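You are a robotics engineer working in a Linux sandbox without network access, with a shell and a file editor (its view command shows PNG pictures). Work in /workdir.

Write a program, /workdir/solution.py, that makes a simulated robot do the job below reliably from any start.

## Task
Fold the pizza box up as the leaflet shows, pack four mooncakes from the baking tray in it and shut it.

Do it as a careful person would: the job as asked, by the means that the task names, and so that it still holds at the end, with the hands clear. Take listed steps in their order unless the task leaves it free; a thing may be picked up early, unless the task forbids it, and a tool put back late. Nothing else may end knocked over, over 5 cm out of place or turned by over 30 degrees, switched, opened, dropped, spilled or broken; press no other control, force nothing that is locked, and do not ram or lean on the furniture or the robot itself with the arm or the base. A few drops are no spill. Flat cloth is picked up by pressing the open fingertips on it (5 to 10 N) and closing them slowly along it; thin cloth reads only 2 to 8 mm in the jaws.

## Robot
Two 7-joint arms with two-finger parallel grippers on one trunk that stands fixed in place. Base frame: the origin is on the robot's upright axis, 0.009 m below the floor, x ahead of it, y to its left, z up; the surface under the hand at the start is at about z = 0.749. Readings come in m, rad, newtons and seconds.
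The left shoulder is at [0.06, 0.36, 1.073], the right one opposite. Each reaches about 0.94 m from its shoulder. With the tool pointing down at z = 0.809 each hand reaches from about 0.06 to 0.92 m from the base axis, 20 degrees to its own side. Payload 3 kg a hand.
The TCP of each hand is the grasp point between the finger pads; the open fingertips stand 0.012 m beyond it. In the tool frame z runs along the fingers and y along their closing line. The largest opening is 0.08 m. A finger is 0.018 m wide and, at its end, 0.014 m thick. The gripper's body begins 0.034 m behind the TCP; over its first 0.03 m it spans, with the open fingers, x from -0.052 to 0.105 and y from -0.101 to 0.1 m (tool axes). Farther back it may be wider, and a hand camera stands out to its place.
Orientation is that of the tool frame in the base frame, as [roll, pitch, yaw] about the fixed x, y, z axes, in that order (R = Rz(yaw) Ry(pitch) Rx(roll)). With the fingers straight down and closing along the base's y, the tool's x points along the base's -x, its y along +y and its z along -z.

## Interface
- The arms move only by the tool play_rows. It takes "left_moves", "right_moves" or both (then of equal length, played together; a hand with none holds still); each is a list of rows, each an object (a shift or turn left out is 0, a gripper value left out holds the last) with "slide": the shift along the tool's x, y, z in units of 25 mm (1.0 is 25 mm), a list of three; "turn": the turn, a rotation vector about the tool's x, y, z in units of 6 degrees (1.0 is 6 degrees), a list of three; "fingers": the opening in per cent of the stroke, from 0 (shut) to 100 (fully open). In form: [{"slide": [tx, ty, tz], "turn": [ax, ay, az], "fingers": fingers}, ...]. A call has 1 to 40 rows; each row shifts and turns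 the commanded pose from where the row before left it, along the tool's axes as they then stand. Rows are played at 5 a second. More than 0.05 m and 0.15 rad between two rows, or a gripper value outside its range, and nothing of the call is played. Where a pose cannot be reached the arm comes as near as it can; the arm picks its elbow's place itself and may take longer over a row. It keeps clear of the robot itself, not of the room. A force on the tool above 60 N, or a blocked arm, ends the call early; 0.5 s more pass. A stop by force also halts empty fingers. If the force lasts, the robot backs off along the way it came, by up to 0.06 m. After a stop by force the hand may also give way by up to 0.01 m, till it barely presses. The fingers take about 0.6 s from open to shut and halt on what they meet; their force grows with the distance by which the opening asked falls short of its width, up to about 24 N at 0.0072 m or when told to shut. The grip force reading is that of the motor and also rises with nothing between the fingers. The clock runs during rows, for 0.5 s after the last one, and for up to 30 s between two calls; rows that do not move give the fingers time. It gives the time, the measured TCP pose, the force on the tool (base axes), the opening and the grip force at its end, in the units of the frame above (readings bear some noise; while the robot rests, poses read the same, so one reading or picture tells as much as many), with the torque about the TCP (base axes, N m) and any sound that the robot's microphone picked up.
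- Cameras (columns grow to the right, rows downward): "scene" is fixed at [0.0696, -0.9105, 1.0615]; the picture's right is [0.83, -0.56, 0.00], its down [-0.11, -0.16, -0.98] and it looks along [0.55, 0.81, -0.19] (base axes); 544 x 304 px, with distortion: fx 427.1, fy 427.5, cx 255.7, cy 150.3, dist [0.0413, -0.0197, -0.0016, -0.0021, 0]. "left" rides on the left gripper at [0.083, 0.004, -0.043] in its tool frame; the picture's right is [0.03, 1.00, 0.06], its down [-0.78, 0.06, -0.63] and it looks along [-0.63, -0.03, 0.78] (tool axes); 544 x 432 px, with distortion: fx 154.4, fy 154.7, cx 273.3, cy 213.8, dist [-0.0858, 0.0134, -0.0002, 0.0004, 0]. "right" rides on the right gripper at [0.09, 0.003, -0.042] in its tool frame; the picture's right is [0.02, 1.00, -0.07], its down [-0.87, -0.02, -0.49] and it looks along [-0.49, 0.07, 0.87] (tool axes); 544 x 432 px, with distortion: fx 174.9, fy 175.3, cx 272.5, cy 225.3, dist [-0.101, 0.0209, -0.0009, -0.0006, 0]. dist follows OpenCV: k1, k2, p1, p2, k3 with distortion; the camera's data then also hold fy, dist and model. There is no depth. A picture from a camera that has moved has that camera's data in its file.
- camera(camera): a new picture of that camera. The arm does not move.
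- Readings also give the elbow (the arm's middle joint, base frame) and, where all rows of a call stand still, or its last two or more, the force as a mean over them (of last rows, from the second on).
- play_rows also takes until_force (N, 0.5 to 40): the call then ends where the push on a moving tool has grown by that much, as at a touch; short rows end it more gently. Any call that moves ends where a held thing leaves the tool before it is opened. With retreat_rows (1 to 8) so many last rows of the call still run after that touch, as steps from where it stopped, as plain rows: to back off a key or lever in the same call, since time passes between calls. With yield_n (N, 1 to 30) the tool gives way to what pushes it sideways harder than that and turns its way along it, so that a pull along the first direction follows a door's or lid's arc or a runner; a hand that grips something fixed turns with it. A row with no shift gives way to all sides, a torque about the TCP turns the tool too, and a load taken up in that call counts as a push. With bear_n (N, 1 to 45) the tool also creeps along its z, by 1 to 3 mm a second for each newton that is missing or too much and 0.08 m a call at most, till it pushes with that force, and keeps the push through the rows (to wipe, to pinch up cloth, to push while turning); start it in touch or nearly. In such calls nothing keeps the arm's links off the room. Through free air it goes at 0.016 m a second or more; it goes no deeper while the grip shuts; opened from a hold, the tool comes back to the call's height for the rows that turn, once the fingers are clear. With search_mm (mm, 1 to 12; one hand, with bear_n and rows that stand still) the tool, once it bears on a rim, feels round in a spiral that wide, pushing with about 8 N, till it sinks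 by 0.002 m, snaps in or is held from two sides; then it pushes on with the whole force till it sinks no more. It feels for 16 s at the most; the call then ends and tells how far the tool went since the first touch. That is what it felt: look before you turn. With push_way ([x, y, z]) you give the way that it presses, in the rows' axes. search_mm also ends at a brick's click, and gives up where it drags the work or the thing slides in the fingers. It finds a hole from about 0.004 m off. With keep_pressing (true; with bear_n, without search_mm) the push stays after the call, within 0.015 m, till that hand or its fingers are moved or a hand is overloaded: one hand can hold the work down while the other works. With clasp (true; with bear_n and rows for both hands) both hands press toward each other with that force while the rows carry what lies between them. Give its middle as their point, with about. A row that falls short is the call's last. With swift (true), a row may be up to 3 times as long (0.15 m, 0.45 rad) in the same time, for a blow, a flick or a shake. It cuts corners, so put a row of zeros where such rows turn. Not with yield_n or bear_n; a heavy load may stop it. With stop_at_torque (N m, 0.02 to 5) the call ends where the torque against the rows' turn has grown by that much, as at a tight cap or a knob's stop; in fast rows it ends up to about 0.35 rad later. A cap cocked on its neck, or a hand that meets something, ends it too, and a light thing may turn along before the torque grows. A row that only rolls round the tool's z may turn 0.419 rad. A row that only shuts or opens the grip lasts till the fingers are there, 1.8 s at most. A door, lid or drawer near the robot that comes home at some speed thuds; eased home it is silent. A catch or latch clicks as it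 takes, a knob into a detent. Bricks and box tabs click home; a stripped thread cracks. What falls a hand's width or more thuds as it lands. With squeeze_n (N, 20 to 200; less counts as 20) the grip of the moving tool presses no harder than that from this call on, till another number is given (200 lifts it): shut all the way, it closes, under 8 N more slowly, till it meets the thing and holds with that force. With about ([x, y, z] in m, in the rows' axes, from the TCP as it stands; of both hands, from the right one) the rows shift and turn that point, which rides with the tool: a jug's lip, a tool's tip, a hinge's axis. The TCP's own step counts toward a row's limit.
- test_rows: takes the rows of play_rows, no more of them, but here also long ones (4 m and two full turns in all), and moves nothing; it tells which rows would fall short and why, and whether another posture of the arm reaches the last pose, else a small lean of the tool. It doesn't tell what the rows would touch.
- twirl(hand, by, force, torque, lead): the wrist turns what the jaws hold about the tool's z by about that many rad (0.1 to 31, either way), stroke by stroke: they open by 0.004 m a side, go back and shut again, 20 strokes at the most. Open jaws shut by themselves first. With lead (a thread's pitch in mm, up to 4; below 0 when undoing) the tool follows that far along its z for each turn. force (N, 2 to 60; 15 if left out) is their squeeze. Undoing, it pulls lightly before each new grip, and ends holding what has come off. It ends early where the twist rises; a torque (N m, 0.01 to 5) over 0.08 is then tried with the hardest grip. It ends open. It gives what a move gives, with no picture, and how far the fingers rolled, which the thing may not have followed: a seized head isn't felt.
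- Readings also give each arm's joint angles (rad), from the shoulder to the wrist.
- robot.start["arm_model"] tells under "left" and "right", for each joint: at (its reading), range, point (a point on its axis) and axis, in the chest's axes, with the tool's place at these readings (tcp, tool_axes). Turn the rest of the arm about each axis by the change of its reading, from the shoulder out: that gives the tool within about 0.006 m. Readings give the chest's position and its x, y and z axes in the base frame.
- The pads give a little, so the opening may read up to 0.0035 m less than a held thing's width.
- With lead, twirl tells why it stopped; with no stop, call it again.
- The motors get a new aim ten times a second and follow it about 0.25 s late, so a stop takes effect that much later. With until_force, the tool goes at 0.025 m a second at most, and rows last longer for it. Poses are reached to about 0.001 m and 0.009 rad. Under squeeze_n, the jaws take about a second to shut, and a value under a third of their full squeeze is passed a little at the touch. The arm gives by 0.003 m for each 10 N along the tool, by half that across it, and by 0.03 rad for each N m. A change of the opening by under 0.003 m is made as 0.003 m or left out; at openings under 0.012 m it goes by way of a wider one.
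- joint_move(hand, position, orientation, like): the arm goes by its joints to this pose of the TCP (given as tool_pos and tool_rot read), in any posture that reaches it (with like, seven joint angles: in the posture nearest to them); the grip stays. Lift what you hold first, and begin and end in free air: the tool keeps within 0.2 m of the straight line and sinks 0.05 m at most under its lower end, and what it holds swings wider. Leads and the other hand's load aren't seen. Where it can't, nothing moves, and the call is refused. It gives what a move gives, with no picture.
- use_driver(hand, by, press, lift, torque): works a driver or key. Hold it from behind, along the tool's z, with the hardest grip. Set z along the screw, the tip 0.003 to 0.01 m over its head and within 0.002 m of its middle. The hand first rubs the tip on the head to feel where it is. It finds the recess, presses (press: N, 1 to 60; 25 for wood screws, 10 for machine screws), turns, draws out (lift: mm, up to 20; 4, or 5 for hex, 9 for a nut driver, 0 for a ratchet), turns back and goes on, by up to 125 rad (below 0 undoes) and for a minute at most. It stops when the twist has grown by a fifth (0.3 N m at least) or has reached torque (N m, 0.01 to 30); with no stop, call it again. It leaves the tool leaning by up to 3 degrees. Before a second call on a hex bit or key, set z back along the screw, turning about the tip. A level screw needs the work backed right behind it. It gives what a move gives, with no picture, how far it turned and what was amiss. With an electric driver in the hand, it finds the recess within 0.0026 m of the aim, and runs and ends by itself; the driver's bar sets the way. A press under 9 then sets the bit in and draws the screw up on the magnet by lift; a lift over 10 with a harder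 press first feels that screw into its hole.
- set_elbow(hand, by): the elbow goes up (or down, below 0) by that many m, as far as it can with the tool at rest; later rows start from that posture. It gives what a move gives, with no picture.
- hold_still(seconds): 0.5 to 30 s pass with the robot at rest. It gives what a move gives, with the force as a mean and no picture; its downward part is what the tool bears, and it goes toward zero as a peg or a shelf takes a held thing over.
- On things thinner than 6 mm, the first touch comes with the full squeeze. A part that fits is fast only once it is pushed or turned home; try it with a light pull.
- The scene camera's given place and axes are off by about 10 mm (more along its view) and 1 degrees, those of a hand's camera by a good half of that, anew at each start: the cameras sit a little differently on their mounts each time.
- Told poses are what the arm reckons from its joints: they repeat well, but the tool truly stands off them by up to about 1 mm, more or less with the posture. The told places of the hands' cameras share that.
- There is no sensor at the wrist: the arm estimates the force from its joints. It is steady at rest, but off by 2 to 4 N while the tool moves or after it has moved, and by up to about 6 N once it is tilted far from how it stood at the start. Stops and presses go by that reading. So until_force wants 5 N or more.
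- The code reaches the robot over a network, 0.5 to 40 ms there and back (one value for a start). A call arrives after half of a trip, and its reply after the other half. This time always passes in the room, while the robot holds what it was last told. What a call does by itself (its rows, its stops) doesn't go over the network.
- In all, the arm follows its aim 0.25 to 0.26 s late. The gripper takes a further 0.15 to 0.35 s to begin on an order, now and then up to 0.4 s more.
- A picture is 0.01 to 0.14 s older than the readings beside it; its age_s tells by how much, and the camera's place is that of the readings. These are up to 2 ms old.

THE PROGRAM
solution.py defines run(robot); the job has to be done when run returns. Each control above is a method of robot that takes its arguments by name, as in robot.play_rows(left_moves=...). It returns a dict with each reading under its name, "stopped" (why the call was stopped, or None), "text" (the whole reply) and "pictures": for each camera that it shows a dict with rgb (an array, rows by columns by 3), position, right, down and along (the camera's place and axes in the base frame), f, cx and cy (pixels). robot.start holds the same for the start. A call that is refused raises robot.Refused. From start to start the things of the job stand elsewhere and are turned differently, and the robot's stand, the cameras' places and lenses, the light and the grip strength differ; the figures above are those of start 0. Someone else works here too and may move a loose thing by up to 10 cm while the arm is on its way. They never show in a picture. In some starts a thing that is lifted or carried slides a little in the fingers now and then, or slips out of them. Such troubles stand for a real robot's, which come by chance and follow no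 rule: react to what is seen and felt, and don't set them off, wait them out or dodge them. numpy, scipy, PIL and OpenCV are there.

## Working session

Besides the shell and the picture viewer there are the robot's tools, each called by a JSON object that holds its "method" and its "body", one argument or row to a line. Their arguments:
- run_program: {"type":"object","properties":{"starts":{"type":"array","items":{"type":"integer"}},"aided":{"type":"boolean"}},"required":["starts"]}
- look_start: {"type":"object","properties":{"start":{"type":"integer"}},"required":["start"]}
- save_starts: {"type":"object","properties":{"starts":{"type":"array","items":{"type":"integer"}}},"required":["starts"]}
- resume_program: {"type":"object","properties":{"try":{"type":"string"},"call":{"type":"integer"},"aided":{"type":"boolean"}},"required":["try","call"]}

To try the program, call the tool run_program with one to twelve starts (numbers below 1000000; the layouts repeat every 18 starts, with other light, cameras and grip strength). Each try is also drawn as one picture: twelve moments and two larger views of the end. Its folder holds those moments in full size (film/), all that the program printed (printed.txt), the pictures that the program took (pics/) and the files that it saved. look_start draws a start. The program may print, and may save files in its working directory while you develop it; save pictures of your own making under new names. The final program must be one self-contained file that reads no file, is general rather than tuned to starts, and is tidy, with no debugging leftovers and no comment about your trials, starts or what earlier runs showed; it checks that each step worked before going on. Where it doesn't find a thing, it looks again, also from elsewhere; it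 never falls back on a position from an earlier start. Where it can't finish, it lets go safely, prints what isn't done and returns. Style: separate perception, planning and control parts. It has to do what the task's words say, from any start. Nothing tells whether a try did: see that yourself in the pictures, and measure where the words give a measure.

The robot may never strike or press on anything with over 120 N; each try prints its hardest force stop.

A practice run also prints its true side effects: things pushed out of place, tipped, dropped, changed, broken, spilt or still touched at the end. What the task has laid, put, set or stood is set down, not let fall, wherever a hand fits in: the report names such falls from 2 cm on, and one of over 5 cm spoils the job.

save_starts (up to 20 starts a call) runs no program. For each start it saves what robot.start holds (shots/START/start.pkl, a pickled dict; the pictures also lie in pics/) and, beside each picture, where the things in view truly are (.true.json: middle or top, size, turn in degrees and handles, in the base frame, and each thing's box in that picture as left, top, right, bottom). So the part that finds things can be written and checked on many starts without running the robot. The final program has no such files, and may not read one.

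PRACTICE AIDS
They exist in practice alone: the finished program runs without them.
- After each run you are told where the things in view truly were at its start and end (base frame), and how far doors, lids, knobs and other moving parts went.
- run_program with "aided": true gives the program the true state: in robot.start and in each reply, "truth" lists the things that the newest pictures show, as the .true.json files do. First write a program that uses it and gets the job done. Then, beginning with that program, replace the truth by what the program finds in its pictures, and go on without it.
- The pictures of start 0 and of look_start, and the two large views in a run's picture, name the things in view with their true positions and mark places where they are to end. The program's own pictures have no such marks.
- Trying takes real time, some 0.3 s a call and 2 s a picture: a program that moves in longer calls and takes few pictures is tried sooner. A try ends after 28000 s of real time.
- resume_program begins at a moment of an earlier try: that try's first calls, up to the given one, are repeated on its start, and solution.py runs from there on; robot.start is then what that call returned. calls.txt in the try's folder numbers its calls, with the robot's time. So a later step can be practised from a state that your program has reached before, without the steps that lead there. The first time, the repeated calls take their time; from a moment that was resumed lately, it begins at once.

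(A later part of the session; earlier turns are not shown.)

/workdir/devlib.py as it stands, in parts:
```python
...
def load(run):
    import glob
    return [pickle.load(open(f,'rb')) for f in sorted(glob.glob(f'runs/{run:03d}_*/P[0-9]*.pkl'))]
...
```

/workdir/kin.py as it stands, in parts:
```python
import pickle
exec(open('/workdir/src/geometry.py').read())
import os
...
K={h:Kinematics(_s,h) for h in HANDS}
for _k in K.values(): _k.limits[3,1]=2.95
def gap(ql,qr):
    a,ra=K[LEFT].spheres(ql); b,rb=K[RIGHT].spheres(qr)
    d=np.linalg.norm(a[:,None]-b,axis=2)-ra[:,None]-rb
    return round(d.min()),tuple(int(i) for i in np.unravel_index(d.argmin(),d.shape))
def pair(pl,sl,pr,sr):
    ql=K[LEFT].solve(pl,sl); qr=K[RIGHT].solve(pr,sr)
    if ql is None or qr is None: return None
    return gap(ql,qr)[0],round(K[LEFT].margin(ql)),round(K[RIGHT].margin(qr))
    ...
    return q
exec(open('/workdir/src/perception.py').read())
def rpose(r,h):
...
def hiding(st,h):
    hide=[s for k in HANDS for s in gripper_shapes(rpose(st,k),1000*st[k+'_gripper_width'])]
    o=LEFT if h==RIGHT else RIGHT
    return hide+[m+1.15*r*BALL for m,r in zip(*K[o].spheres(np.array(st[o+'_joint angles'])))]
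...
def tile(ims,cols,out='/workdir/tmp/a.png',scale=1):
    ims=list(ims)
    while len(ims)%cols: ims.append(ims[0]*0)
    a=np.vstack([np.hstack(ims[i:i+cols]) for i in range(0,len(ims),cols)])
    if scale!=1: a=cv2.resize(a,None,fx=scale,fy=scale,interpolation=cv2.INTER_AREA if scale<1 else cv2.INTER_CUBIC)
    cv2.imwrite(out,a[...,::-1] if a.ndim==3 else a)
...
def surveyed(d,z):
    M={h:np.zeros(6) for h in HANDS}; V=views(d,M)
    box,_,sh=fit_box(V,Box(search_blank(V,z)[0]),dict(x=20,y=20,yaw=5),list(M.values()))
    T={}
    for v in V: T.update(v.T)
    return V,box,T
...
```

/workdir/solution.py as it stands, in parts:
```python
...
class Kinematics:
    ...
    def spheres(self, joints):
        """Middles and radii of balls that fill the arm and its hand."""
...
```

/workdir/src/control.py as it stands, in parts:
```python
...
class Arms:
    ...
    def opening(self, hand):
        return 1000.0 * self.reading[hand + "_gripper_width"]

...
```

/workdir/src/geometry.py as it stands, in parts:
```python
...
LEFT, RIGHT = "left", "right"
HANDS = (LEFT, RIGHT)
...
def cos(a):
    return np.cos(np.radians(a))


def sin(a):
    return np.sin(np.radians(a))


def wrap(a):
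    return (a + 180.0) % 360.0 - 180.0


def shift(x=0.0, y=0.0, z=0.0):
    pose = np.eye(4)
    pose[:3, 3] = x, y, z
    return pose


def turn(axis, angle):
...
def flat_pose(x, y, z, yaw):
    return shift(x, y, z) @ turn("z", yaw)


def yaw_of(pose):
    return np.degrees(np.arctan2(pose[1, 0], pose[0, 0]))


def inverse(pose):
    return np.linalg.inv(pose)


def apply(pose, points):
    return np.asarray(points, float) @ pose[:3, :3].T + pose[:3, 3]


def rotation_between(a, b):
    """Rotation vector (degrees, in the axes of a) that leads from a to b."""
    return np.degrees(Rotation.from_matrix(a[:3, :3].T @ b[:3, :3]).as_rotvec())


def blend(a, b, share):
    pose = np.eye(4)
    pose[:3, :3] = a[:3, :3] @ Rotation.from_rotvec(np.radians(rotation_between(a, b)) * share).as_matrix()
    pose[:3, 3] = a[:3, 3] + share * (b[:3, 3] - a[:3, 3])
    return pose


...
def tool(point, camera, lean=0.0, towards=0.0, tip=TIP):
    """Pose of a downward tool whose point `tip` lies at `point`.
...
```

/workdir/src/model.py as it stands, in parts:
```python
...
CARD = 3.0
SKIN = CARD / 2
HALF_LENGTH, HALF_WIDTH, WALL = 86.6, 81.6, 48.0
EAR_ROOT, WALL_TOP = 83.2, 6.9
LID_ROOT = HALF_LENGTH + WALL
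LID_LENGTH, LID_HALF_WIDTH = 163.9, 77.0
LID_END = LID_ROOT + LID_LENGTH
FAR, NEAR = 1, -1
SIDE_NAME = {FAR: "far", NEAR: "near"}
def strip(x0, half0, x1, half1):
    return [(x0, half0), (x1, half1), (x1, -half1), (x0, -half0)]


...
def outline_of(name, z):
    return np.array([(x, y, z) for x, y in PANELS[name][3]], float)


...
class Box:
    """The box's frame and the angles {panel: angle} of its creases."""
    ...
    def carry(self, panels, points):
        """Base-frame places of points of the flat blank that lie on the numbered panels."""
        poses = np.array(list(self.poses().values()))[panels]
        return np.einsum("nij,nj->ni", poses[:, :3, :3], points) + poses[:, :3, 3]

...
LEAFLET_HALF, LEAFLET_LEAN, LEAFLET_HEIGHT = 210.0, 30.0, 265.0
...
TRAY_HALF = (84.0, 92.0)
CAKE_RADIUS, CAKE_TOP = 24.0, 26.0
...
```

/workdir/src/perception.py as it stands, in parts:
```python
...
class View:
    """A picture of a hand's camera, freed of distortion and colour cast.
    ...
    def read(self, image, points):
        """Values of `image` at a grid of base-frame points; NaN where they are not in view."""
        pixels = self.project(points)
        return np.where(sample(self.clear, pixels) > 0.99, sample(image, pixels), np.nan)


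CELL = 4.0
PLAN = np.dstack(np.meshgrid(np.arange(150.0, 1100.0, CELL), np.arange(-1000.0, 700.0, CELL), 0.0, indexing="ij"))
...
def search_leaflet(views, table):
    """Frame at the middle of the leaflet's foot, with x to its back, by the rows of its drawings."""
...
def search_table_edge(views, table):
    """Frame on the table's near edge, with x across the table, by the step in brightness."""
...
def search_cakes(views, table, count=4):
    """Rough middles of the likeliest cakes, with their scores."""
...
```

```bash
cd /workdir; mkdir -p old; cp -r src old/src1; cp kin.py dry.py old/; cat > src/planning.py <<'E'
# ---------------------------------------------------------------------------
# Planning: the arms, and where on the table a step has room
# ---------------------------------------------------------------------------

FOREARM = ((290, 0, 57), (230, 0, 55), (180, 50, 42), (140, 78, 30), (110, 84, 30), (80, 88, 32),
           (50, 92, 34), (0, 80, 52), (0, 35, 52), (0, 0, 50))
HAND = np.array([(0, 0, -245, 48), (0, 0, -210, 48), (0, 0, -175, 48), (0, 0, -135, 46), (60, 0, -125, 28),
                 (-35, 0, -60, 22), (-35, 0, -85, 22), (55, 0, -65, 15), (88, 0, -50, 20)]
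                + [(0, y, z, radius) for y in (-78, -39, 0, 39, 78) for z, radius in ((-57, 24), (-90, 27))], float)
BALL = np.array([(cos(a) * cos(b), sin(a) * cos(b), sin(b)) for a in range(0, 360, 40) for b in (-65, -22, 22, 65)])
SWIVEL = {LEFT: 20.0, RIGHT: 35.0}
FULL_OPENING = 80.0


def dot(a, b):
    return (a * b).sum(axis=-1)


class Kinematics:
    """One arm's joints, from the model that the robot tells.  Takes single postures or many at once."""

    def __init__(self, start, hand):
        model = start["arm_model"][hand]
        chest = shift(*np.multiply(start["chest position"], 1000.0))
        chest[:3, :3] = np.transpose(start["chest axes"])
        self.side = 1.0 if hand == LEFT else -1.0
        self.home = np.array(model["at"])
        self.limits = np.array(model["range"])
        self.limits[3, 1] = min(self.limits[3, 1], 2.95)
        self.points = apply(chest, np.multiply(model["point"], 1000.0))
        self.axes = np.array(model["axis"]) @ chest[:3, :3].T
        self.tool = chest @ shift(*np.multiply(model["tcp"], 1000.0))
        self.tool[:3, :3] = chest[:3, :3] @ np.transpose(model["tool_axes"])
        self.twists = np.zeros((7, 4, 4))
        self.twists[:, :3, :3] = np.cross(np.eye(3), self.axes[:, None])
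        self.twists[:, :3, 3] = np.cross(self.points, self.axes)

    def forward(self, joints):
        """Tool pose, and a point on and the direction of each joint's axis."""
        pose, points, axes = np.eye(4), [], []
        for k, twist in enumerate(self.twists):
            angle = (joints[..., k] - self.home[k])[..., None, None]
            pose = pose @ (np.eye(4) + np.sin(angle) * twist + (1 - np.cos(angle)) * (twist @ twist))
            points.append(pose[..., :3, :3] @ self.points[k] + pose[..., :3, 3])
            axes.append(pose[..., :3, :3] @ self.axes[k])
        return pose @ self.tool, np.array(points), np.array(axes)

    def swivel(self, points):
        """Angle by which the elbow is swung outward about the line from shoulder to wrist."""
        line = points[4] - points[0]
        line /= np.linalg.norm(line, axis=-1, keepdims=True)
        outward = np.cross((0.0, 0.0, 1.0), line)
        elbow = points[3] - points[0]
        return np.degrees(np.arctan2(self.side * dot(elbow, outward), dot(elbow, np.cross(line, outward))))

    def _guess(self, pose, swivel):
        reach = pose[..., :3, 3] - 207.0 * pose[..., :3, 2] - self.points[0]
        bearing = np.degrees(np.arctan2(reach[..., 1], reach[..., 0]))
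        roll = wrap(self.side * (yaw_of(pose) - bearing) - 135.0) - 45.0
        return np.radians(np.stack(np.broadcast_arrays(
            -self.side * bearing - swivel, 10.0 + 0.7 * swivel, swivel, 115.0, -0.5 * swivel, 50.0, roll), axis=-1))

    def solve(self, pose, swivel=None, seed=None):
        """Joint angles for a tool pose, and by how many mm they miss it.

        Without a swivel the joints move as little as they can from `seed`.
        """
        joints = self._guess(pose, swivel) if seed is None else np.array(seed, float)
        for _ in range(3 if swivel is None else 16):
            now, points, axes = self.forward(joints)
            twist = Rotation.from_matrix(pose[..., :3, :3] @ np.swapaxes(now[..., :3, :3], -1, -2)).as_rotvec()
            miss = [(pose - now)[..., :3, 3] / 1000.0, twist]
            columns = [np.cross(axes, now[..., :3, 3] - points) / 1000.0, axes]
            if swivel is not None:
                side = self.side * np.cross(points[3] - points[0], points[4] - points[0])
                side *= (np.linalg.norm(points[4] - points[0], axis=-1) / dot(side, side))[..., None]
                swing = dot(np.cross(axes, points[3] - points), side)[..., None]
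                swing[3:] = 0.0
                miss.append(0.3 * np.radians(swivel - self.swivel(points))[..., None])
                columns.append(0.3 * swing)
            miss, slopes = np.concatenate(miss, axis=-1), np.moveaxis(np.concatenate(columns, axis=-1), 0, -2)
            step = np.linalg.solve(slopes @ np.swapaxes(slopes, -1, -2) + 1e-5 * np.eye(7),
                                   slopes @ miss[..., None])[..., 0]
            joints += step / np.maximum(1.0, 2.0 * np.abs(step).max(axis=-1, keepdims=True))
        if seed is None:
            middle = self.limits[6].mean()
            joints[..., 6] = middle + np.radians(wrap(np.degrees(joints[..., 6] - middle)))
        return joints, 1000.0 * np.abs(miss).max(axis=-1)

    def margin(self, joints):
        """Least distance of a joint from its ends."""
        return np.degrees(np.minimum(joints - self.limits[:, 0], self.limits[:, 1] - joints).min(axis=-1))

    def balls(self, joints):
        """Middles and radii of balls that fill the arm and its hand."""
        pose, points, axes = self.forward(joints)
        shoulder, upper, elbow, wrist = points[[0, 2, 3, 4]]
        along, inward = -self.side * axes[4], -self.side * axes[5]
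        arm = [(shoulder + share * (upper - shoulder), 60.0) for share in (0.4, 0.6, 0.8)]
        arm += [(elbow + offset * axes[3], 56.0) for offset in (-58.0, 0.0, 58.0)]
        arm += [(wrist - back * along + offset * inward, radius) for back, offset, radius in FOREARM]
        middles, radii = zip(*arm)
        return (np.concatenate([np.stack(middles, axis=-2), apply(pose, HAND[:, :3])], axis=-2),
                np.r_[radii, HAND[:, 3]])


def gripper_shapes(pose, opening):
    """Convex parts of a gripper: its fingers and its body."""
    parts = [[(x, side * (opening / 2 + y), z) for z, half, thick in ((14, 11, 16), (-5, 12, 17), (-34, 14, 32))
              for x in (-half, half) for y in (-2, thick)] for side in (1, -1)]
    parts += [[(x, y + dy, z) for x in (-32, 32) for dy in (0, 51) for z in (-33, -60)] for y in range(-102, 102, 51)]
    return [apply(pose, part) for part in parts]


def looking(mount, target, bearing, slant, distance):
    """Tool pose that shows `target` to the camera at `mount`, from `bearing` and `slant` off the vertical."""
    sight = mount[:3, 2] - 0.15 * mount[:3, 1]
    lean = slant - np.degrees(np.arctan2(-sight[0], sight[2]))
    return tool(target, bearing, lean, bearing, tip=mount[:3, 3] + distance * sight / np.linalg.norm(sight))


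class Scene:
    """What stands round the box: the table's near edge, the leaflet and the baking tray."""

    def __init__(self, edge, leaflet, tray):
        self.edge, self.leaflet, self.tray = edge, leaflet, tray

    def clearance(self, points):
        """Distance of points from the leaflet and from the tray with its cakes; below 0 inside them."""
        sheet = LEAFLET_HEIGHT / cos(LEAFLET_LEAN) / 2
        distances = []
        for pose, half in ((self.leaflet @ turn("y", LEAFLET_LEAN) @ shift(100, 0, sheet), (100, LEAFLET_HALF, sheet)),
                           (self.leaflet @ shift(100), (100, LEAFLET_HALF, 0.0)),
                           (self.tray @ shift(z=-100), (TRAY_HALF[0] + 5, TRAY_HALF[1] + 5, 100 + CAKE_TOP))):
            beyond = np.abs(apply(inverse(pose), points)) - half
            distances.append(np.linalg.norm(beyond.clip(0), axis=-1) + beyond.max(axis=-1).clip(None, 0))
        return np.min(distances, axis=0)

    def inland(self, points):
        """Distance of points from the table's near edge; below 0 where they overhang."""
        return apply(inverse(self.edge), points)[..., 0]


class Work:
    """The words in which the steps are written.  Poses are given in the box's frame."""

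    def __init__(self, box, last=(), opening=()):
        self.box = box
        self.last = dict(last)
        self.opening = {LEFT: FULL_OPENING, RIGHT: FULL_OPENING, **dict(opening)}

    def play(self, paths, speed, spin=40.0, opening=None):
        """Moves the hands along {hand: [poses]}."""
        for hand, path in paths.items():
            self.last[hand] = path[-1]
            if opening is not None:
                self.opening[hand] = opening

    def go(self, hand, poses, speed=200.0, **options):
        self.play({hand: poses}, speed, **options)

    def together(self, left, right, speed):
        self.play({LEFT: left, RIGHT: right}, speed)

    def by(self, hand, step, speed=200.0):
        self.go(hand, [shift(*step) @ self.last[hand]], speed)

    def reach(self, hand, pose, opening=None, swivel=None):
        """Goes through free air, rolling the wrist and swinging the elbow as needed."""
        Work.play(self, {hand: [pose]}, 0.0, opening=opening)

    def grip(self, hand, opening):
        self.opening[hand] = opening

    def pinch(self, hand, part, thickness=(1.5, 5.0)):
        """Shuts the fingers on a part of the box and makes sure that they hold it."""
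        self.opening[hand] = thickness[1]

    def wait(self, seconds):
        """Gives a crease the time to set."""

    def expect(self, angles):
        self.box = Box(self.box.frame, {**self.box.angles, **angles})

    def look(self, hands, spread=()):
        """Measures the box's place, and whatever else `spread` names."""

    def require(self, condition, problem):
        """Ends the step unless the condition holds."""


class Rehearsal(Work):
    """Goes through steps in thought for many places of the box at once and notes how tight they get."""

    ROOM = {"joints": 16.0, "arms": 35.0, "trunk": 40.0, "things": 25.0, "box": 15.0, "edge": 40.0}

    def __init__(self, kinematics, scene, frames, box, last=(), opening=()):
        super().__init__(box, (), opening)
        self.kinematics, self.scene, self.frames = kinematics, scene, frames
        self.joints, self.balls = {}, {}
        self.room = {kind: np.full(len(frames), np.inf) for kind in self.ROOM}
        self.expect({})
        for hand, pose in dict(last).items():
            self.reach(hand, pose)

    def _note(self, kind, room):
        self.room[kind] = np.minimum(self.room[kind], room.reshape(len(self.frames), -1).min(axis=1))

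    def _stand(self, hand, pose, swivel=None):
        arm = self.kinematics[hand]
        self.joints[hand], miss = arm.solve(self.frames @ pose, swivel, None if swivel else self.joints[hand])
        middles, radii = self.balls[hand] = arm.balls(self.joints[hand])
        tips = apply(self.frames @ pose, [(0.0, side * (self.opening[hand] / 2 + 7), 3.0) for side in (1, -1)])
        self._note("joints", arm.margin(self.joints[hand]) - miss)
        self._note("trunk", np.linalg.norm(middles[:, 3:, :2], axis=2) - radii[3:] - 70.0)
        self._note("things", self.scene.clearance(middles) - radii)
        self._note("things", self.scene.clearance(tips) - 12.0)

    def _compare_arms(self):
        if len(self.balls) == 2:
            (a, radii_a), (b, radii_b) = self.balls.values()
            squares = dot(a, a)[:, :, None] + dot(b, b)[:, None] - 2 * a @ np.swapaxes(b, 1, 2)
            self._note("arms", np.sqrt(np.abs(squares)) - radii_a[:, None] - radii_b)

    def play(self, paths, speed, spin=40.0, opening=None):
        steps = cut_paths(self.last, paths, 60.0, 25.0)
        super().play(paths, speed, opening=opening)
        for poses in zip(*steps.values()):
            for hand, pose in zip(steps, poses):
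                self._stand(hand, pose)
            self._compare_arms()

    def reach(self, hand, pose, opening=None, swivel=None):
        super().reach(hand, pose, opening)
        self._stand(hand, pose, swivel or SWIVEL[hand])
        self._compare_arms()

    def expect(self, angles):
        super().expect(angles)
        outline = apply(self.frames, Box(np.eye(4), self.box.angles).carry(*Box.marks[:2])[::5])
        self._note("box", self.scene.clearance(outline))
        self._note("edge", self.scene.inland(apply(self.frames, np.r_[outline_of("floor", 0), [(LID_END, -30, 0)]])))

    def cost(self):
        return sum(np.clip(1.0 - self.room[kind] / wanted, 0.0, None) ** 2 for kind, wanted in self.ROOM.items())


def cut_paths(start, paths, length, angle):
    """Cuts {hand: [poses]} into steps no longer than `length` and `angle`, equally many for each hand."""
    steps = {hand: [] for hand in paths}
    last = start
    for k in range(max(len(path) for path in paths.values())):
        goal = {hand: path[min(k, len(path) - 1)] for hand, path in paths.items()}
        count = 1 + int(max(max(np.linalg.norm(goal[hand][:3, 3] - last[hand][:3, 3]) / length,
                                np.linalg.norm(rotation_between(last[hand], goal[hand])) / angle) for hand in paths))
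        for hand in paths:
            steps[hand] += [blend(last[hand], goal[hand], (i + 1) / count) for i in range(count)]
        last = goal
    return steps
E
python3 - <<'E'
s=open('/workdir/src/geometry.py').read()
s=s.replace('np.arctan2(pose[1, 0], pose[0, 0])','np.arctan2(pose[..., 1, 0], pose[..., 0, 0])')
s=s.replace('''    return np.asarray(points, float) @ pose[:3, :3].T + pose[:3, 3]''','''    """Points carried by a pose, or by each of a row of poses."""
    origin = pose[:3, 3] if pose.ndim == 2 else pose[:, None, :3, 3]
    return np.asarray(points, float) @ np.swapaxes(pose[..., :3, :3], -1, -2) + origin''')
open('/workdir/src/geometry.py','w').write(s)
E
cat > src/steps.py <<'E'
# ---------------------------------------------------------------------------
# Planning: the steps of the leaflet
# ---------------------------------------------------------------------------

QUARTERS = (0.25, 0.5, 0.75, 1.0)


def on_arc(angle, along):
    """Outward distance from the crease, and height, of the point `along` a raised panel's outer face."""
    return along * cos(angle) + SKIN * sin(angle), SKIN + along * sin(angle) - SKIN * cos(angle)


def about(point, motion):
    return shift(*point) @ motion @ inverse(shift(*point))


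def side_hold(angle=90.0, z=0.0):
    """The right hand's grip on the far side."""
    return shift(z=z) @ about((0, HALF_WIDTH, SKIN), turn("x", angle - 90)) @ tool((53, HALF_WIDTH, 16), 0, 20, 0)


def tipped(angle):
    """The box tipped forward over its front edge."""
    return about((-88, 0, 0), turn("y", -angle))


def front_hold(angle=0.0, z=0.0):
    """The left hand's grip on the front wall."""
    return shift(z=z) @ tipped(angle) @ tool((-83, 10, 13), -90)


def lid_frame(back, lid, tip=0.0):
    """Frame at the middle of the lid's crease, with x along the lid and z to its inner side."""
    return tipped(tip) @ shift(HALF_LENGTH, 0, SKIN) @ turn("y", -back) @ shift(WALL) @ turn("y", -lid)


def crease_sides(work):
    """Holds the far side down and levers the rest up, so that a finger gets under the near side."""
    def press(z):
        return tool((10, 108, z), 90, 8, 90, tip=(8, 0, 12))

    def lever(angle, along):
        out, z = on_arc(angle, along)
        return tool((-10, HALF_WIDTH - out, z), 180, min(1.2 * angle, 50), -90, tip=(0, 14, 12))

    def scoop(out, z):
        return tool((-50, HALF_WIDTH - out, z), 180, 35, -90, tip=(0, -30, 12))

    def held(tilt, angle):
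        y, z = HALF_WIDTH * (1 - 2 * cos(tilt)), SKIN + 2 * HALF_WIDTH * sin(tilt)
        return tool((-50, y - 28 * cos(angle), z + 28 * sin(angle)), 180, 90 - angle, -90, tip=(0, 0, 0)) @ turn("y", -10)

    work.reach(LEFT, tool((-150, -20, 190), 180), FULL_OPENING)
    work.reach(RIGHT, tool((170, 70, 170), 90), FULL_OPENING, 40.0)
    work.look(HANDS)
    work.go(RIGHT, [shift(150) @ press(100), press(20)])
    work.go(LEFT, [shift(-100, 0, 100) @ lever(0, 220), shift(z=20) @ lever(0, 220)], opening=0.0)
    work.go(RIGHT, [press(-9)], 40)
    work.go(LEFT, [lever(0, 220), lever(0, 205)], 30)
    work.go(LEFT, [lever(angle, 205) for angle in np.arange(1.5, 45.1, 1.5)], 60)
    work.wait(3.0)
    work.go(LEFT, [lever(angle, 205) for angle in range(42, 16, -3)] + [lever(17, 225)], 60)
    work.go(LEFT, [scoop(232, 60), scoop(222, 9)], 100, opening=60.0)
    work.go(LEFT, [scoop(203, 9), scoop(199, 22), scoop(189, 52), held(20, 55)], 50)
    work.pinch(LEFT, "near side")
    work.go(RIGHT, [press(10), press(70)], 60)
    work.go(LEFT, [held(tilt, 65 - tilt / 2) for tilt in (15, 10, 5, 0)], 60)
    work.expect({"near side": 63.0, "far side": 18.0})


def raise_sides(work):
    """Stands the far side up and takes hold of it, then bends the near side over until it stays up."""
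    def scoop(y, z):
        return tool((50, y, z), 0, tip=(0, -30, 12))

    def push(out, z):
        return tool((-20, -HALF_WIDTH - out, z), 180, 10, 180, tip=(0, 14, 12))

    work.reach(RIGHT, scoop(125, 100), 60.0, 40.0)
    work.look([RIGHT], {"far side": 8.0, "near side": 4.0})
    start = work.box.angles["far side"]
    work.require(start > 5.0, "the far side has not been creased")
    path = [(140.0, 60.0), (140.0, max(2.0, WALL * sin(start) - 9))]
    path += [(HALF_WIDTH + on_arc(angle, WALL - 2.5 * cos(angle))[0], max(2.0, WALL * sin(angle) - 9))
             for angle in np.linspace(start, 80.0, 9)]
    work.go(RIGHT, [scoop(*point) for point in path[:2]], 100)
    work.go(RIGHT, [scoop(*point) for point in path[2:]], 50)
    work.grip(RIGHT, 24.0)
    work.go(RIGHT, [side_hold(z=23), side_hold()], 60)
    work.pinch(RIGHT, "far side")
    work.grip(LEFT, 50.0)
    work.go(RIGHT, [side_hold(z=-2)], 40)
    work.by(LEFT, (0, -25, 8), 100)
    work.by(LEFT, (0, -10, 35), 100)
    work.go(LEFT, [push(58, 65), push(54, 12)], opening=0.0)
    work.go(LEFT, [push(40, 16), push(23, 32)] + [push(*on_arc(angle, 37)) for angle in (90, 110, 125, 135, 146)], 60)
    work.wait(6.0)
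    work.go(LEFT, [push(*on_arc(angle, 37)) for angle in (135, 120, 100)] + [push(30, 35)], 80)
    work.expect({"near side": 84.0, "far side": 90.0})


def fold_front_ears(work):
    def finger(side, wall, angle, lean):
        up = np.array([0.0, side * cos(wall), sin(wall)])
        inward = np.array([0.0, -side * sin(wall), cos(wall)])
        along = np.array([-cos(angle), 0.0, 0.0]) + sin(angle) * inward
        facing = np.array([sin(angle), cos(angle) * inward[1], 0.0])
        facing /= np.linalg.norm(facing)
        spot = np.array([-EAR_ROOT, side * HALF_WIDTH, SKIN - 4.0]) + 22.0 * up + 38.0 * along
        return tool(spot - facing * (SKIN + np.abs(facing) @ (9.0, 14.0, 0.0)), 180, lean, 180)

    work.go(LEFT, [tool((-60, -135, 90), 180, 10, 180), tool((-150, -50, 130), 180, 10, 180)], opening=FULL_OPENING)
    work.look([LEFT], {"near side": 10.0, "near front ear": 10.0, "near back ear": 10.0})
    work.require(work.box.angles["near side"] > 60.0, "the near side does not stay up")
    for side, wall, lean, y in ((NEAR, min(work.box.angles["near side"], 78.0), 10, -130), (FAR, 90.0, 15, 110)):
        work.go(LEFT, [tool((-120, y, z), 180, lean, 180) for z in (80, 24)], opening=0.0)
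        work.go(LEFT, [finger(side, wall, angle, lean) for angle in range(min(0, 15 * side), 106, 15)], 60)
        work.wait(2.0)
        work.go(LEFT, [finger(side, wall, angle, lean) for angle in (90, 70, 50, 30)], 100)
        work.by(LEFT, (0, 0, 60))
    work.expect({"near front ear": 56.0, "far front ear": 56.0})


def raise_front(work):
    """Lifts the box by its far side to get a finger under the front wall's end, and bends that wall up."""
    def lifted(height):
        return shift(z=height) @ about((0, HALF_WIDTH, 0), turn("x", np.degrees(np.arcsin(0.45 * height / HALF_WIDTH))))

    def scoop(x, z):
        return lifted(47) @ tool((x, 40, z), -90, 35, 180, tip=(0, 25, 12))

    def held(front, inner):
        angles, lengths = np.array([front, (front + inner) / 2, inner]), (WALL, WALL_TOP, 26.0)
        point = (-HALF_LENGTH - cos(angles) @ lengths, 40, SKIN + sin(angles) @ lengths)
        return tool(point, -90, 90 - inner, 180, tip=(0, 0, 0))

    work.go(LEFT, [tool((-190, 60, 130), 180, 15, 180)])
    work.go(RIGHT, [side_hold(80, 10), side_hold(68, 47)], 60)
    work.reach(LEFT, scoop(-205, 70), 50.0)
    work.go(LEFT, [scoop(-205, -14)])
    work.go(LEFT, [scoop(-180, -14), scoop(-177, 0), lifted(47) @ held(12, 55)], 40)
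    work.pinch(LEFT, "front wall")
    work.together([lifted(47 - 47 * t) @ held(12 + 28 * t, 55 + 7 * t) for t in QUARTERS],
                  [side_hold(68, 47 - 49 * t) for t in QUARTERS], 40)
    work.go(LEFT, [held(40 + 50 * t, 62 + 38 * t) for t in QUARTERS], 40)
    work.go(RIGHT, [side_hold(z=-2)], 40)
    work.go(LEFT, [held(92 - 47 * t, 95 - 35 * t) for t in QUARTERS], 60)
    work.grip(LEFT, 44.0)
    work.go(LEFT, [held(45, 60) @ shift(z=-60)], 100)
    work.expect({"front": 41.0, "top": 5.0, "inner": 8.0, "near side": 74.0, "near front ear": 70.0, "far front ear": 85.0})


def lock_front(work):
    """Rolls the inner wall over the ears and rocks it until its tabs snap into the floor."""
    def knuckle(x, z, lean=35.0):
        return tool((x - HALF_LENGTH, 10, z + SKIN), -90, lean, 180, tip=(0, -36, 12))

    def astride(x, z, lean=0.0):
        return tool((x, 10, z), -90, lean, 180)

    work.go(LEFT, [knuckle(-98, 99)], 100, opening=44.0)
    work.look([LEFT], {"front": 10.0, "inner": 6.0, "near side": 8.0})
    work.require(work.box.angles["front"] > 25.0, "the front wall does not stay up")
    work.go(LEFT, [knuckle(-98, 99), knuckle(-88, 58)], 100)
    work.go(LEFT, [knuckle(-92 * cos(angle), 92 * sin(angle)) for angle in (45, 60, 75, 90)], 60)
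    work.go(LEFT, [knuckle(along * sin(angle) - SKIN * cos(angle), WALL + along * cos(angle) + SKIN * sin(angle), lean)
                   for angle, along, lean in ((20, 45, 30), (45, 47, 20), (65, 48, 8), (78, 49, 0))], 30)
    work.go(LEFT, [astride(-69, 56), astride(-69, 38), astride(-72, 32)], 15)
    work.go(LEFT, [astride(-75, 30)], 20, opening=28.0)
    work.go(LEFT, [astride(-76, 20), astride(-78, 10), astride(-82, 10)], 15)
    work.pinch(LEFT, "front wall", (7.0, 26.0))
    work.go(LEFT, [astride(-81, 13)], 20)
    work.go(LEFT, [astride(-82, 13 + 0.15 * abs(lean), lean) for lean in (3, 6, 9, 6, 3, 0, -2, -4, -2, 0)], 20, spin=8.0)
    work.go(LEFT, [front_hold(z=-2)], 20)
    work.pinch(LEFT, "front wall", (7.0, 12.5))
    work.expect({"front": 90.0, "top": 81.0, "inner": 99.0, "near side": 90.0, "near front ear": 90.0, "far front ear": 90.0})
    work.grip(RIGHT, 30.0)
    work.by(RIGHT, (10, 0, 55))


def fold_back_ear(work, side):
    """Turns a back ear in with one finger, then squeezes it against its side so that it stays square."""
    def finger(angle, z=28.0):
        off = SKIN + 9 * abs(sin(angle)) + 7 * abs(cos(angle))
        point = (EAR_ROOT + 32 * cos(angle) + off * sin(angle), side * (HALF_WIDTH - 32 * sin(angle) + off * cos(angle)), z)
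        return tool(point, 0, 25, 0, tip=(0, side * 27, 12))

    def astride(x, opening, z=28.0):
        return tool((x, side * (HALF_WIDTH + SKIN - opening / 2), z), 0, 25, 0)

    work.reach(RIGHT, tool((170, 30, 120), 0, 20, 0), FULL_OPENING)
    work.look([RIGHT], {SIDE_NAME[side] + " back ear": 10.0})
    start = min(work.box.angles[SIDE_NAME[side] + " back ear"], 0.0) - 15.0
    work.go(RIGHT, [finger(start, 65), finger(start)], opening=40.0)
    work.go(RIGHT, [finger(angle) for angle in range(-15, 91, 15)] + [astride(60, 32)], 80)
    work.go(RIGHT, [astride(60, 17)], 15, opening=17.0)
    work.wait(1.5)
    work.go(RIGHT, [astride(60, 32)], 15, opening=40.0)
    work.go(RIGHT, [astride(95, 32), astride(95, 32, 65)], 100)
    work.expect({SIDE_NAME[side] + " back ear": 88.0})


def wing_hold(side, angle, slant=5.0, back=0.0):
    """The right hand on a wing's free corner, in the lid's frame."""
    return (shift(134 + back, side * LID_HALF_WIDTH) @ turn("x", side * angle) @ shift(y=side * 27)
            @ turn("x", side * (slant - 90)) @ tool((0, 0, 0), 0, 50, 0, tip=(0, 0, 0)))


def bend_held_wing(work, side, lid):
    work.go(RIGHT, [lid @ wing_hold(side, angle) for angle in (45, 60, 75, 90, 100)], 60)
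    work.go(RIGHT, [lid @ wing_hold(side, angle, 0) for angle in (90, 70, 50)], 60)
    work.grip(RIGHT, 60.0)
    work.go(RIGHT, [lid @ wing_hold(side, 50, 0, 70), shift(z=20) @ lid @ wing_hold(side, 90, 0, 100)], 120)
    work.expect({SIDE_NAME[side] + " wing": 51.0})


def crease_back(work):
    """Tips the box forward to get hold of the far wing, stands the back wall up by it, and bends that wing in."""
    hanging = lid_frame(-2, -1, 25)
    work.reach(RIGHT, tool((370, 40, 240), 0, 25, 0), 70.0)
    work.go(LEFT, [front_hold(5, 4), front_hold(12, 4), front_hold(25)], 60)
    work.go(RIGHT, [hanging @ wing_hold(FAR, 0, 45, 60)])
    work.go(RIGHT, [hanging @ wing_hold(FAR, 0, 45)], 60)
    work.pinch(RIGHT, "far wing")
    work.together([front_hold(25 - 25 * t, -2 * t) for t in QUARTERS],
                  [lid_frame(45 * t, 0, 25 - 25 * t) @ wing_hold(FAR, 35) for t in QUARTERS], 60)
    work.go(RIGHT, [lid_frame(back, 5) @ wing_hold(FAR, 62 - 0.6 * back) for back in (55, 65, 75, 85, 90)], 60)
    work.wait(1.0)
    work.go(RIGHT, [lid_frame(back, 3) @ wing_hold(FAR, 62 - 0.6 * back) for back in (80, 70, 60, 45)], 60)
    bend_held_wing(work, FAR, lid_frame(40, 2))
    work.expect({"back": 31.0})


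def look_at_lid(work, spread):
    work.reach(RIGHT, tool((390, 50, 260), 0, 20, 0), FULL_OPENING)
    work.look([RIGHT], {"back": 10.0, "lid": 4.0, **spread})
    return work.box.angles["back"], work.box.angles["lid"]


def crease_near_wing(work):
    lid = lid_frame(*look_at_lid(work, {"far wing": 15.0}))
    work.require(work.box.angles["back"] > 14.0, "the back wall does not stay up")
    work.go(RIGHT, [lid @ wing_hold(NEAR, 90, 0, 110), lid @ wing_hold(NEAR, 0, 45, 70)], opening=70.0)
    work.go(RIGHT, [lid @ wing_hold(NEAR, 0, 45)], 60)
    work.pinch(RIGHT, "near wing")
    bend_held_wing(work, NEAR, lid)


def crease_flap(work):
    def held(angle, slant, back=0.0):
        return shift(LID_LENGTH) @ turn("y", -angle) @ tool((26, 0, 0), -90, 90 - slant, 0, tip=(0, 0, back))

    back, hinge = look_at_lid(work, {"far wing": 8.0, "near wing": 15.0})
    lid = lid_frame(back, hinge)
    work.go(RIGHT, [lid @ held(0, 25, 90), lid @ held(0, 25, 45)], opening=60.0)
    work.go(RIGHT, [lid @ held(0, 25)], 60)
    work.pinch(RIGHT, "flap")
    work.go(RIGHT, [lid_frame(back - 12 * t, hinge) @ held(20 + 85 * t, 5) for t in (0,) + QUARTERS], 60)
    work.go(RIGHT, [lid_frame(back - 12 * t, hinge) @ held(52 + 53 * t, 5 * t) for t in (0.5, 0)], 60)
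    work.grip(RIGHT, 50.0)
    work.go(RIGHT, [lid @ held(52, 0, 70)], 100)
    work.expect({"flap": 52.0})


def lay_lid_down(work):
    back, _ = look_at_lid(work, {"flap": 15.0})
    work.go(RIGHT, [lid_frame(back + 25, 0) @ tool((115, 0, SKIN), 0, 20, 0)], opening=0.0)
    work.go(RIGHT, [lid_frame(angle, 0) @ tool((120, 0, SKIN), 0, angle / 2, 0) for angle in np.linspace(back, 0, 4)], 100)
    work.wait(5.0)
    work.by(RIGHT, (0, 0, 110))
    work.expect({"back": 1.0, "lid": 0.0})


def square_wing(work, side, angle=164.0):
    """With one finger on the lid, swings the other against a wing and holds it folded over to `angle`."""
    def compass(out, z, sink=5.0):
        lean = np.degrees(np.arcsin((z - CARD) / 94.0))
        span = 94.0 * cos(lean)
        swing = np.degrees(np.arctan2(9.0, span) + np.arcsin((LID_HALF_WIDTH + out - 28.0) / np.hypot(span, 9.0)))
        return tool((LID_ROOT + 30, side * 28, CARD - sink), side * (swing - 90), lean + 0.3 * max(sink, 0.0),
                    180 + side * swing, tip=(0, side * 54, 12))

    over = [(18, 27), (5, 31), on_arc(105, 31), on_arc(120, 31), on_arc(135, 32), on_arc(150, 33), on_arc(angle, 33)]
    work.reach(RIGHT, compass(36, 17, -110), FULL_OPENING)
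    work.look([RIGHT], {"back": 4.0, "far wing": 8.0, "near wing": 8.0})
    work.go(RIGHT, [compass(36, 17, -5)], 100)
    work.go(RIGHT, [compass(36, 17)], 30)
    work.go(RIGHT, [compass(*point) for point in [(29, 20)] + over], 40, spin=20.0)
    work.wait(8.0)
    work.go(RIGHT, [compass(*point) for point in over[-2::-1]], 60, spin=30.0)
    work.go(RIGHT, [compass(18, 27, -100)], 100)
    work.expect({SIDE_NAME[side] + " wing": 93.0})
    work.look([RIGHT], {"back": 4.0, "far wing": 8.0, "near wing": 8.0})


def behind_lid(back, lid, along, lean, camera=0.0, tip=0.0, gap=0.0):
    """The shut right hand against the lid's outer face."""
    frame = lid_frame(back, lid, tip)
    pose = tool(apply(frame, (along, 0, -SKIN - gap)), camera, lean, 0)
    return shift(*(-frame[:3, 2] * (np.abs(frame[:3, 2] @ pose[:3, :2]) @ (9.0, 14.0)))) @ pose


def raise_lid(work):
    """Tips the box forward to get the fingers under the lid, and stands the back wall up for good."""
    under = behind_lid(-3, 0, 140, 75, tip=25, gap=12)
    work.go(RIGHT, [tool((300, 0, 150), 0, 20, 0)], opening=0.0)
    work.reach(RIGHT, shift(130, 0, 10) @ under)
    work.go(LEFT, [front_hold(5, 3), front_hold(15, 3), front_hold(25)], 60)
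    work.go(RIGHT, [shift(60, 0, 10) @ under, under], 80)
    work.together([front_hold(25 - 25 * t, -2 * t) for t in QUARTERS],
                  [behind_lid(50 * t, 0, 140, 75 - 15 * t, tip=25 - 25 * t) for t in QUARTERS], 60)
    work.go(RIGHT, [behind_lid(back, lid, 140, 60) for back, lid in ((60, 1), (70, 2), (80, 3), (90, 8))], 80)
    work.wait(6.0)
    work.go(RIGHT, [behind_lid(back, 0, 140, 65) for back in (80, 70, 60, 50, 40, 30)], 80)
    work.by(RIGHT, (100, 0, 40))
    work.expect({"back": 40.0, "lid": 0.0})


def shut_lid(work):
    """The left hand stops the box and tucks the flap in while the right one brings the lid down."""
    def stop(x, z, lean=65.0):
        return tool((x, 0, z), 0, lean, 180, tip=(9, 0, 12))

    def span(lid, x=0.0, z=40.0):
        slope = 90.0 - lid
        lean = slope + np.degrees(np.arcsin((SKIN + (WALL + SKIN - z) * cos(slope) - SKIN * sin(slope)) / FULL_OPENING))
        return tool((HALF_LENGTH + SKIN + x, 0, z), -90, lean, 0, tip=(0, -40, 12))

    def on_flap(angle):
        x, _, z = apply(lid_frame(90, 70) @ shift(LID_LENGTH) @ turn("y", -angle), (26, 0, -SKIN))
        return stop(x, z, 55)

    work.reach(LEFT, stop(-110, 120), 70.0)
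    back = look_at_lid(work, {})[0] - 9.0
    work.go(LEFT, [stop(-100, 46)])
    work.go(LEFT, [stop(-88, 46)], 30)
    work.go(RIGHT, [behind_lid(back, 0, 250, 63), behind_lid(back, 0, 145, 63)], opening=0.0)
    work.go(RIGHT, [behind_lid(*stage) for stage in (
        (50, 0, 145, 63), (55, 0, 148, 66, -45), (60, 0, 150, 70, -90), (75, 1, 150, 70, -90),
        (88, 4, 145, 70, -90), (90, 15, 130, 65, -90))], 80)
    work.go(RIGHT, [behind_lid(90, *stage, -90) for stage in ((30, 90, 55), (40, 70, 48), (50, 55, 42))], 80)
    work.grip(RIGHT, FULL_OPENING)
    work.go(RIGHT, [span(52, 6, 48), span(55, 3), span(62), span(70)], 60)
    work.go(LEFT, [stop(-118, 46), stop(-115, 85, 55), stop(-100, 98, 55)], 60)
    work.go(LEFT, [on_flap(angle) for angle in (60, 80, 100, 112)], 30)
    work.together([stop(-72, 70, 55)], [span(79.5)], 20)
    work.go(LEFT, [stop(-100, 75, 55)], 30)
    work.go(RIGHT, [span(85), span(93)], 30)
    work.wait(8.0)
    work.by(RIGHT, (8, 0, 0), 20)
    work.by(RIGHT, (0, 0, 60), 30)
    work.expect({"back": 88.0, "lid": 93.0, "flap": 86.0, "near wing": 92.0, "far wing": 92.0})
E
python3 - <<'E'
s=open('/workdir/kin.py').read()
i=s.index('def gap('); j=s.index("exec(open('/workdir/src/perception.py')")
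s=s[:i]+'''def gap(ql,qr):
    a,ra=K[LEFT].balls(ql); b,rb=K[RIGHT].balls(qr)
    d=np.linalg.norm(a[:,None]-b,axis=2)-ra[:,None]-rb
    return round(d.min()),tuple(int(i) for i in np.unravel_index(d.argmin(),d.shape))
def follow(k,q,pose): return k.solve(pose,None,q)[0]
exec(open('/workdir/src/steps.py').read())
'''+s[j:].replace('.spheres(','.balls(')
open('/workdir/kin.py','w').write(s)
E
sed -i 's/\.spheres(/.balls(/' dry.py
cat > tmp/q.py <<'E'
from kin import *
import time
from functools import partial
L=pickle.load(open('tmp/layout0.pkl','rb')); sc=Scene(flat_pose(345,-150,749,10),L['leaflet'],L['tray'])
F=np.array([flat_pose(480,-155,749,-85),flat_pose(485,-215,749,-85),flat_pose(515,-212,749,-85),flat_pose(550,-100,749,-95)])
R=Rehearsal(K,sc,F,Box(np.eye(4)))
for f,*a in ((crease_sides,),(raise_sides,),(fold_front_ears,),(raise_front,),(lock_front,),(fold_back_ear,FAR),(fold_back_ear,NEAR),(crease_back,),(crease_near_wing,),(crease_flap,),(lay_lid_down,),(square_wing,FAR),(square_wing,NEAR),(raise_lid,),(shut_lid,)):
    t=time.time(); R.room={k:np.full(len(F),np.inf) for k in R.ROOM}; f(R,*a); print(f.__name__,*a,*[k+' '+','.join('%.0f'%x for x in v) for k,v in R.room.items() if k not in('edge','box')],'%.1f'%(time.time()-t))
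E
./q tmp/q.py
```

```text
crease_sides joints 32,38,39,30 arms 23,19,15,28 trunk 92,64,67,129 things 49,54,28,-12 0.1
raise_sides joints 38,38,38,19 arms 57,57,57,57 trunk 124,109,113,162 things 72,76,50,16 0.0
fold_front_ears joints 27,37,40,28 arms 79,79,79,79 trunk 129,131,154,194 things 11,35,44,-18 0.1
raise_front joints 0,-6,5,28 arms 18,18,18,18 trunk 143,101,137,130 things -10,-2,-2,-2 0.0
lock_front joints 22,27,30,43 arms 26,26,26,26 trunk 111,72,114,133 things 1,2,1,-8 0.0
fold_back_ear 1 joints 27,30,36,33 arms 37,37,37,37 trunk 400,415,419,404 things 72,91,70,30 0.0
fold_back_ear -1 joints -1,1,6,7 arms 46,46,46,46 trunk 292,332,352,273 things 210,232,209,170 0.0
crease_back joints 29,31,37,35 arms 59,59,59,59 trunk 106,70,114,140 things 25,65,54,3 0.1
crease_near_wing joints -4,1,5,-15 arms 193,193,193,193 trunk 340,323,304,283 things 293,321,299,253 0.0
crease_flap joints -24,-18,-1,-8 arms 106,106,106,106 trunk 182,223,252,184 things 256,270,243,210 0.0
lay_lid_down joints -5,-13,28,-86 arms 38,38,38,38 trunk 155,172,267,204 things 206,240,215,164 0.0
square_wing 1 joints 30,31,36,39 arms 71,71,71,71 trunk 346,358,370,353 things 141,172,152,98 0.0
square_wing -1 joints 14,16,21,23 arms 71,71,71,71 trunk 320,328,357,338 things 228,244,217,184 0.0
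raise_lid joints 21,24,30,27 arms 125,125,125,108 trunk 94,64,106,138 things 25,65,54,3 0.0
shut_lid joints 21,19,25,28 arms 36,36,36,36 trunk 197,212,218,198 things 15,43,32,-10 0.1
```

```bash
cd /workdir; cat > tmp/q.py <<'E'
from kin import *
import json
ims=[]
for s in range(18):
    st=pickle.load(open(f'shots/{s}/start.pkl','rb')); T={}
    for f in glob.glob(f'shots/{s}/pics/*.true.json'):
        d=json.load(open(f)); T.update({t['name']:t for t in (d if isinstance(d,list) else d['things'])})
    z=T['pizza box']['foot_top_z'][0]*1000
    V=[View(st['pictures'][h],np.zeros(6),hiding(st,h)) for h in HANDS]+[View(st['pictures']['scene'],np.zeros(6),[])]
    if s in (0,4,9,15): V,_,T2=surveyed(f'055_start{s}',z); T.update(T2)
    L=pickle.load(open(f'tmp/layout{s}.pkl','rb'))
    L['leaflet'],_=search_leaflet(V,z); L['edge'],se=search_table_edge(V,z); L['cakes']=[c[0] for c in search_cakes(V[:1] if len(V)==3 else V,z)]
    if 'baking tray' in T: L['tray']=flat_pose(*np.multiply(T['baking tray']['centre'][:2],1000),z,T['baking tray']['yaw'])
    L['blank']=flat_pose(*np.multiply(T['pizza box']['centre'][:2],1000),z,T['pizza box']['yaw']+90)
    if s in (1,17): L['edge'],se=search_table_edge(V[2:],z)
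    pickle.dump(L,open(f'tmp/layout{s}.pkl','wb'))
    im=np.nan_to_num(np.dstack([np.nanmedian([v.read(v.rgb[...,c].copy(),PLAN+(0,0,z)) for v in V],axis=0) for c in range(3)])*200).clip(0,255).astype('uint8')
    def line(F,pts,c): cv2.polylines(im,[((apply(F,[(*p,0) for p in pts])-PLAN[0,0])[:,1::-1]/CELL).round().astype('int32')],True,c,2)
    line(L['leaflet'],[(0,-210),(0,210)],(255,0,0)); line(L['edge'],[(0,-450),(0,450)],(0,200,0)); line(L['tray'],strip(-84,92,84,92),(255,0,255))
    ims.append(im[::-1,::-1][30:,20:-30])
tile(ims,6,scale=.7)
E
./q tmp/q.py
```

```text
(no output)
```

View /workdir/tmp/a.png

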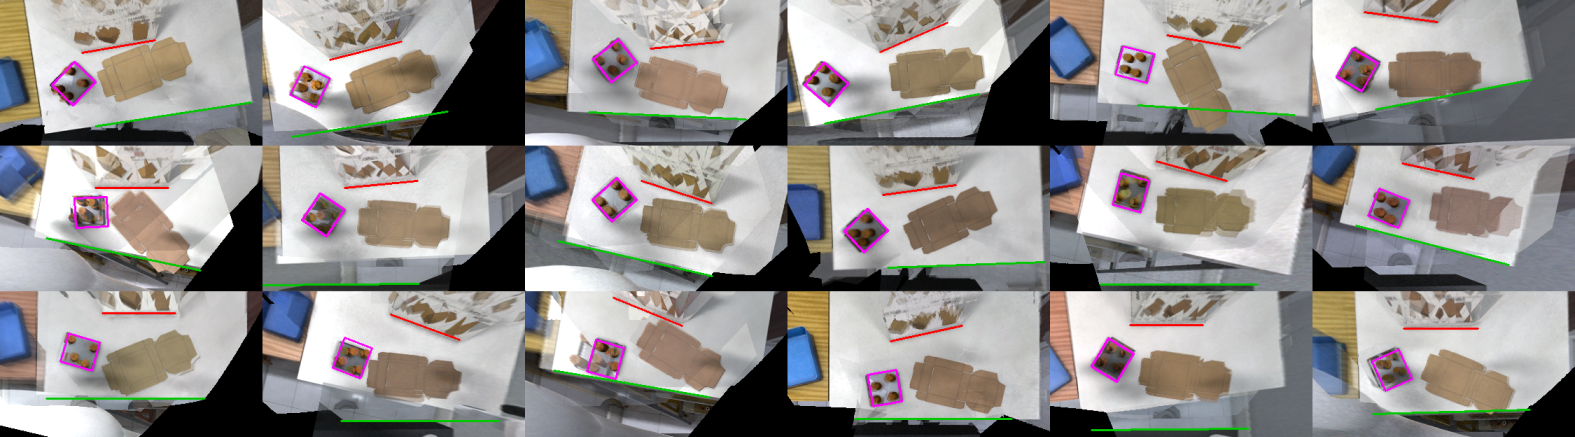

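```bash
cd /workdir; cat > tmp/q.py <<'E'
from kin import *
for s,x,yaw in ((7,342,2),(10,347,-12),(13,346,-14),(16,340,7)):
    L=pickle.load(open(f'tmp/layout{s}.pkl','rb')); L['edge']=flat_pose(x,-150,L['z'],yaw); pickle.dump(L,open(f'tmp/layout{s}.pkl','wb'))
E
./q tmp/q.py; cat >> kin.py <<'E'
def layout(s):
    L=pickle.load(open(f'/workdir/tmp/layout{s}.pkl','rb')); return L,Scene(L['edge'],L['leaflet'],L['tray'])
class Loud(Rehearsal):
    def _stand(s,hand,pose,swivel=None):
        Rehearsal._stand(s,hand,pose,swivel)
        if not hasattr(s,'log'): s.log=[]
        q=s.joints[hand][0]; k=K[hand]; m=np.degrees(np.minimum(q-k.limits[:,0],k.limits[:,1]-q)); c,r=s.balls[hand]; cl=s.scene.clearance(c[0])-r
        s.log.append((round(m.min()),hand[0]+str(m.argmin()+1)+'+-'[int(q[m.argmin()]<k.limits[m.argmin()].mean())],tuple(pose[:3,3].round().astype(int).tolist()),'sw%d'%k.swivel(k.forward(q)[1]),round(cl.min()),int(cl.argmin())))
E
cat > tmp/q.py <<'E'
from kin import *
L,sc=layout(0); print(K[RIGHT].limits.T)
for F in (flat_pose(500,-200,749,-85),flat_pose(520,-200,749,-100)):
  R=Loud(K,sc,F[None],Box(np.eye(4)))
  for f,*a in ((crease_sides,),(raise_sides,),(fold_front_ears,),(raise_front,),(lock_front,),(fold_back_ear,FAR),(fold_back_ear,NEAR),(crease_back,),(crease_near_wing,),(crease_flap,),(lay_lid_down,),(square_wing,FAR),(square_wing,NEAR),(raise_lid,),(shut_lid,)):
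    R.log=[]; f(R,*a)
    w={}
    for l in R.log:
        if l[0]<16 and l[0]<w.get(l[1],(99,))[0]: w[l[1]]=l[:4]
    if w: print(f.__name__,*a,*w.values())
E
./q tmp/q.py
```

```text
[[-2.86 -1.73 -2.86  0.1  -2.86 -0.58 -3.65]
 [ 2.86  1.73  2.86  2.95  2.86  3.12  2.08]]
raise_front (14, 'l6-', (-191, 39, 46), 'sw26')
fold_back_ear -1 (4, 'r4+', (116, -127, 76), 'sw33')
crease_near_wing (2, 'r4+', (232, -94, 113), 'sw38')
fold_back_ear -1 (-2, 'r4+', (116, -127, 76), 'sw29')
crease_near_wing (-8, 'r4+', (243, -104, 95), 'sw30')
lay_lid_down (-11, 'r1-', (255, 0, 15), 'sw-4')
square_wing -1 (14, 'r4+', (181, -77, 133), 'sw35')
```

```bash
cd /workdir; cat > tmp/q2.py <<'E'
from kin import *
L,sc=layout(0)
R=Loud(K,sc,flat_pose(520,-200,749,-100)[None],Box(np.eye(4),{'back':31}))
o=R._stand
def st(*a): o(*a); print(R.joints[RIGHT][0],R.log[-1][2:4])
R._stand=st
lay_lid_down(R)
E
./q tmp/q2.py
```

```text
[-2.11  0.58  1.63  2.2  -0.27  1.1  -1.7 ] ((394, 50, 271), 'sw35')
[-2.19  0.44  1.77  2.36 -0.35  0.94 -1.57] ((349, 40, 246), 'sw25')
[-2.25  0.31  1.94  2.47 -0.45  0.83 -1.38] ((304, 30, 222), 'sw16')
[-2.27  0.18  2.1   2.53 -0.56  0.79 -1.14] ((259, 20, 197), 'sw8')
[-2.23  0.03  2.23  2.52 -0.64  0.83 -0.92] ((214, 10, 172), 'sw1')
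[-2.15 -0.14  2.32  2.47 -0.63  0.91 -0.75] ((169, 0, 147), 'sw-6')
[-2.25 -0.13  2.29  2.56 -0.56  0.68 -0.89] ((198, 0, 124), 'sw-5')
[-2.39 -0.17  2.31  2.62 -0.34  0.46 -1.17] ((227, 0, 101), 'sw-7')
[-2.55 -0.25  2.45  2.63 -0.07  0.33 -1.43] ((241, 0, 74), 'sw-9')
[-2.8  -0.32  2.68  2.62  0.21  0.25 -1.69] ((251, 0, 45), 'sw-8')
[-3.06 -0.4   2.94  2.58  0.43  0.19 -1.93] ((255, 0, 15), 'sw-4')
[-2.9  -0.22  2.74  2.63  0.27  0.32 -1.81] ((255, 0, 70), 'sw-4')
[-2.8  -0.03  2.59  2.65  0.04  0.47 -1.64] ((255, 0, 125), 'sw-1')
```

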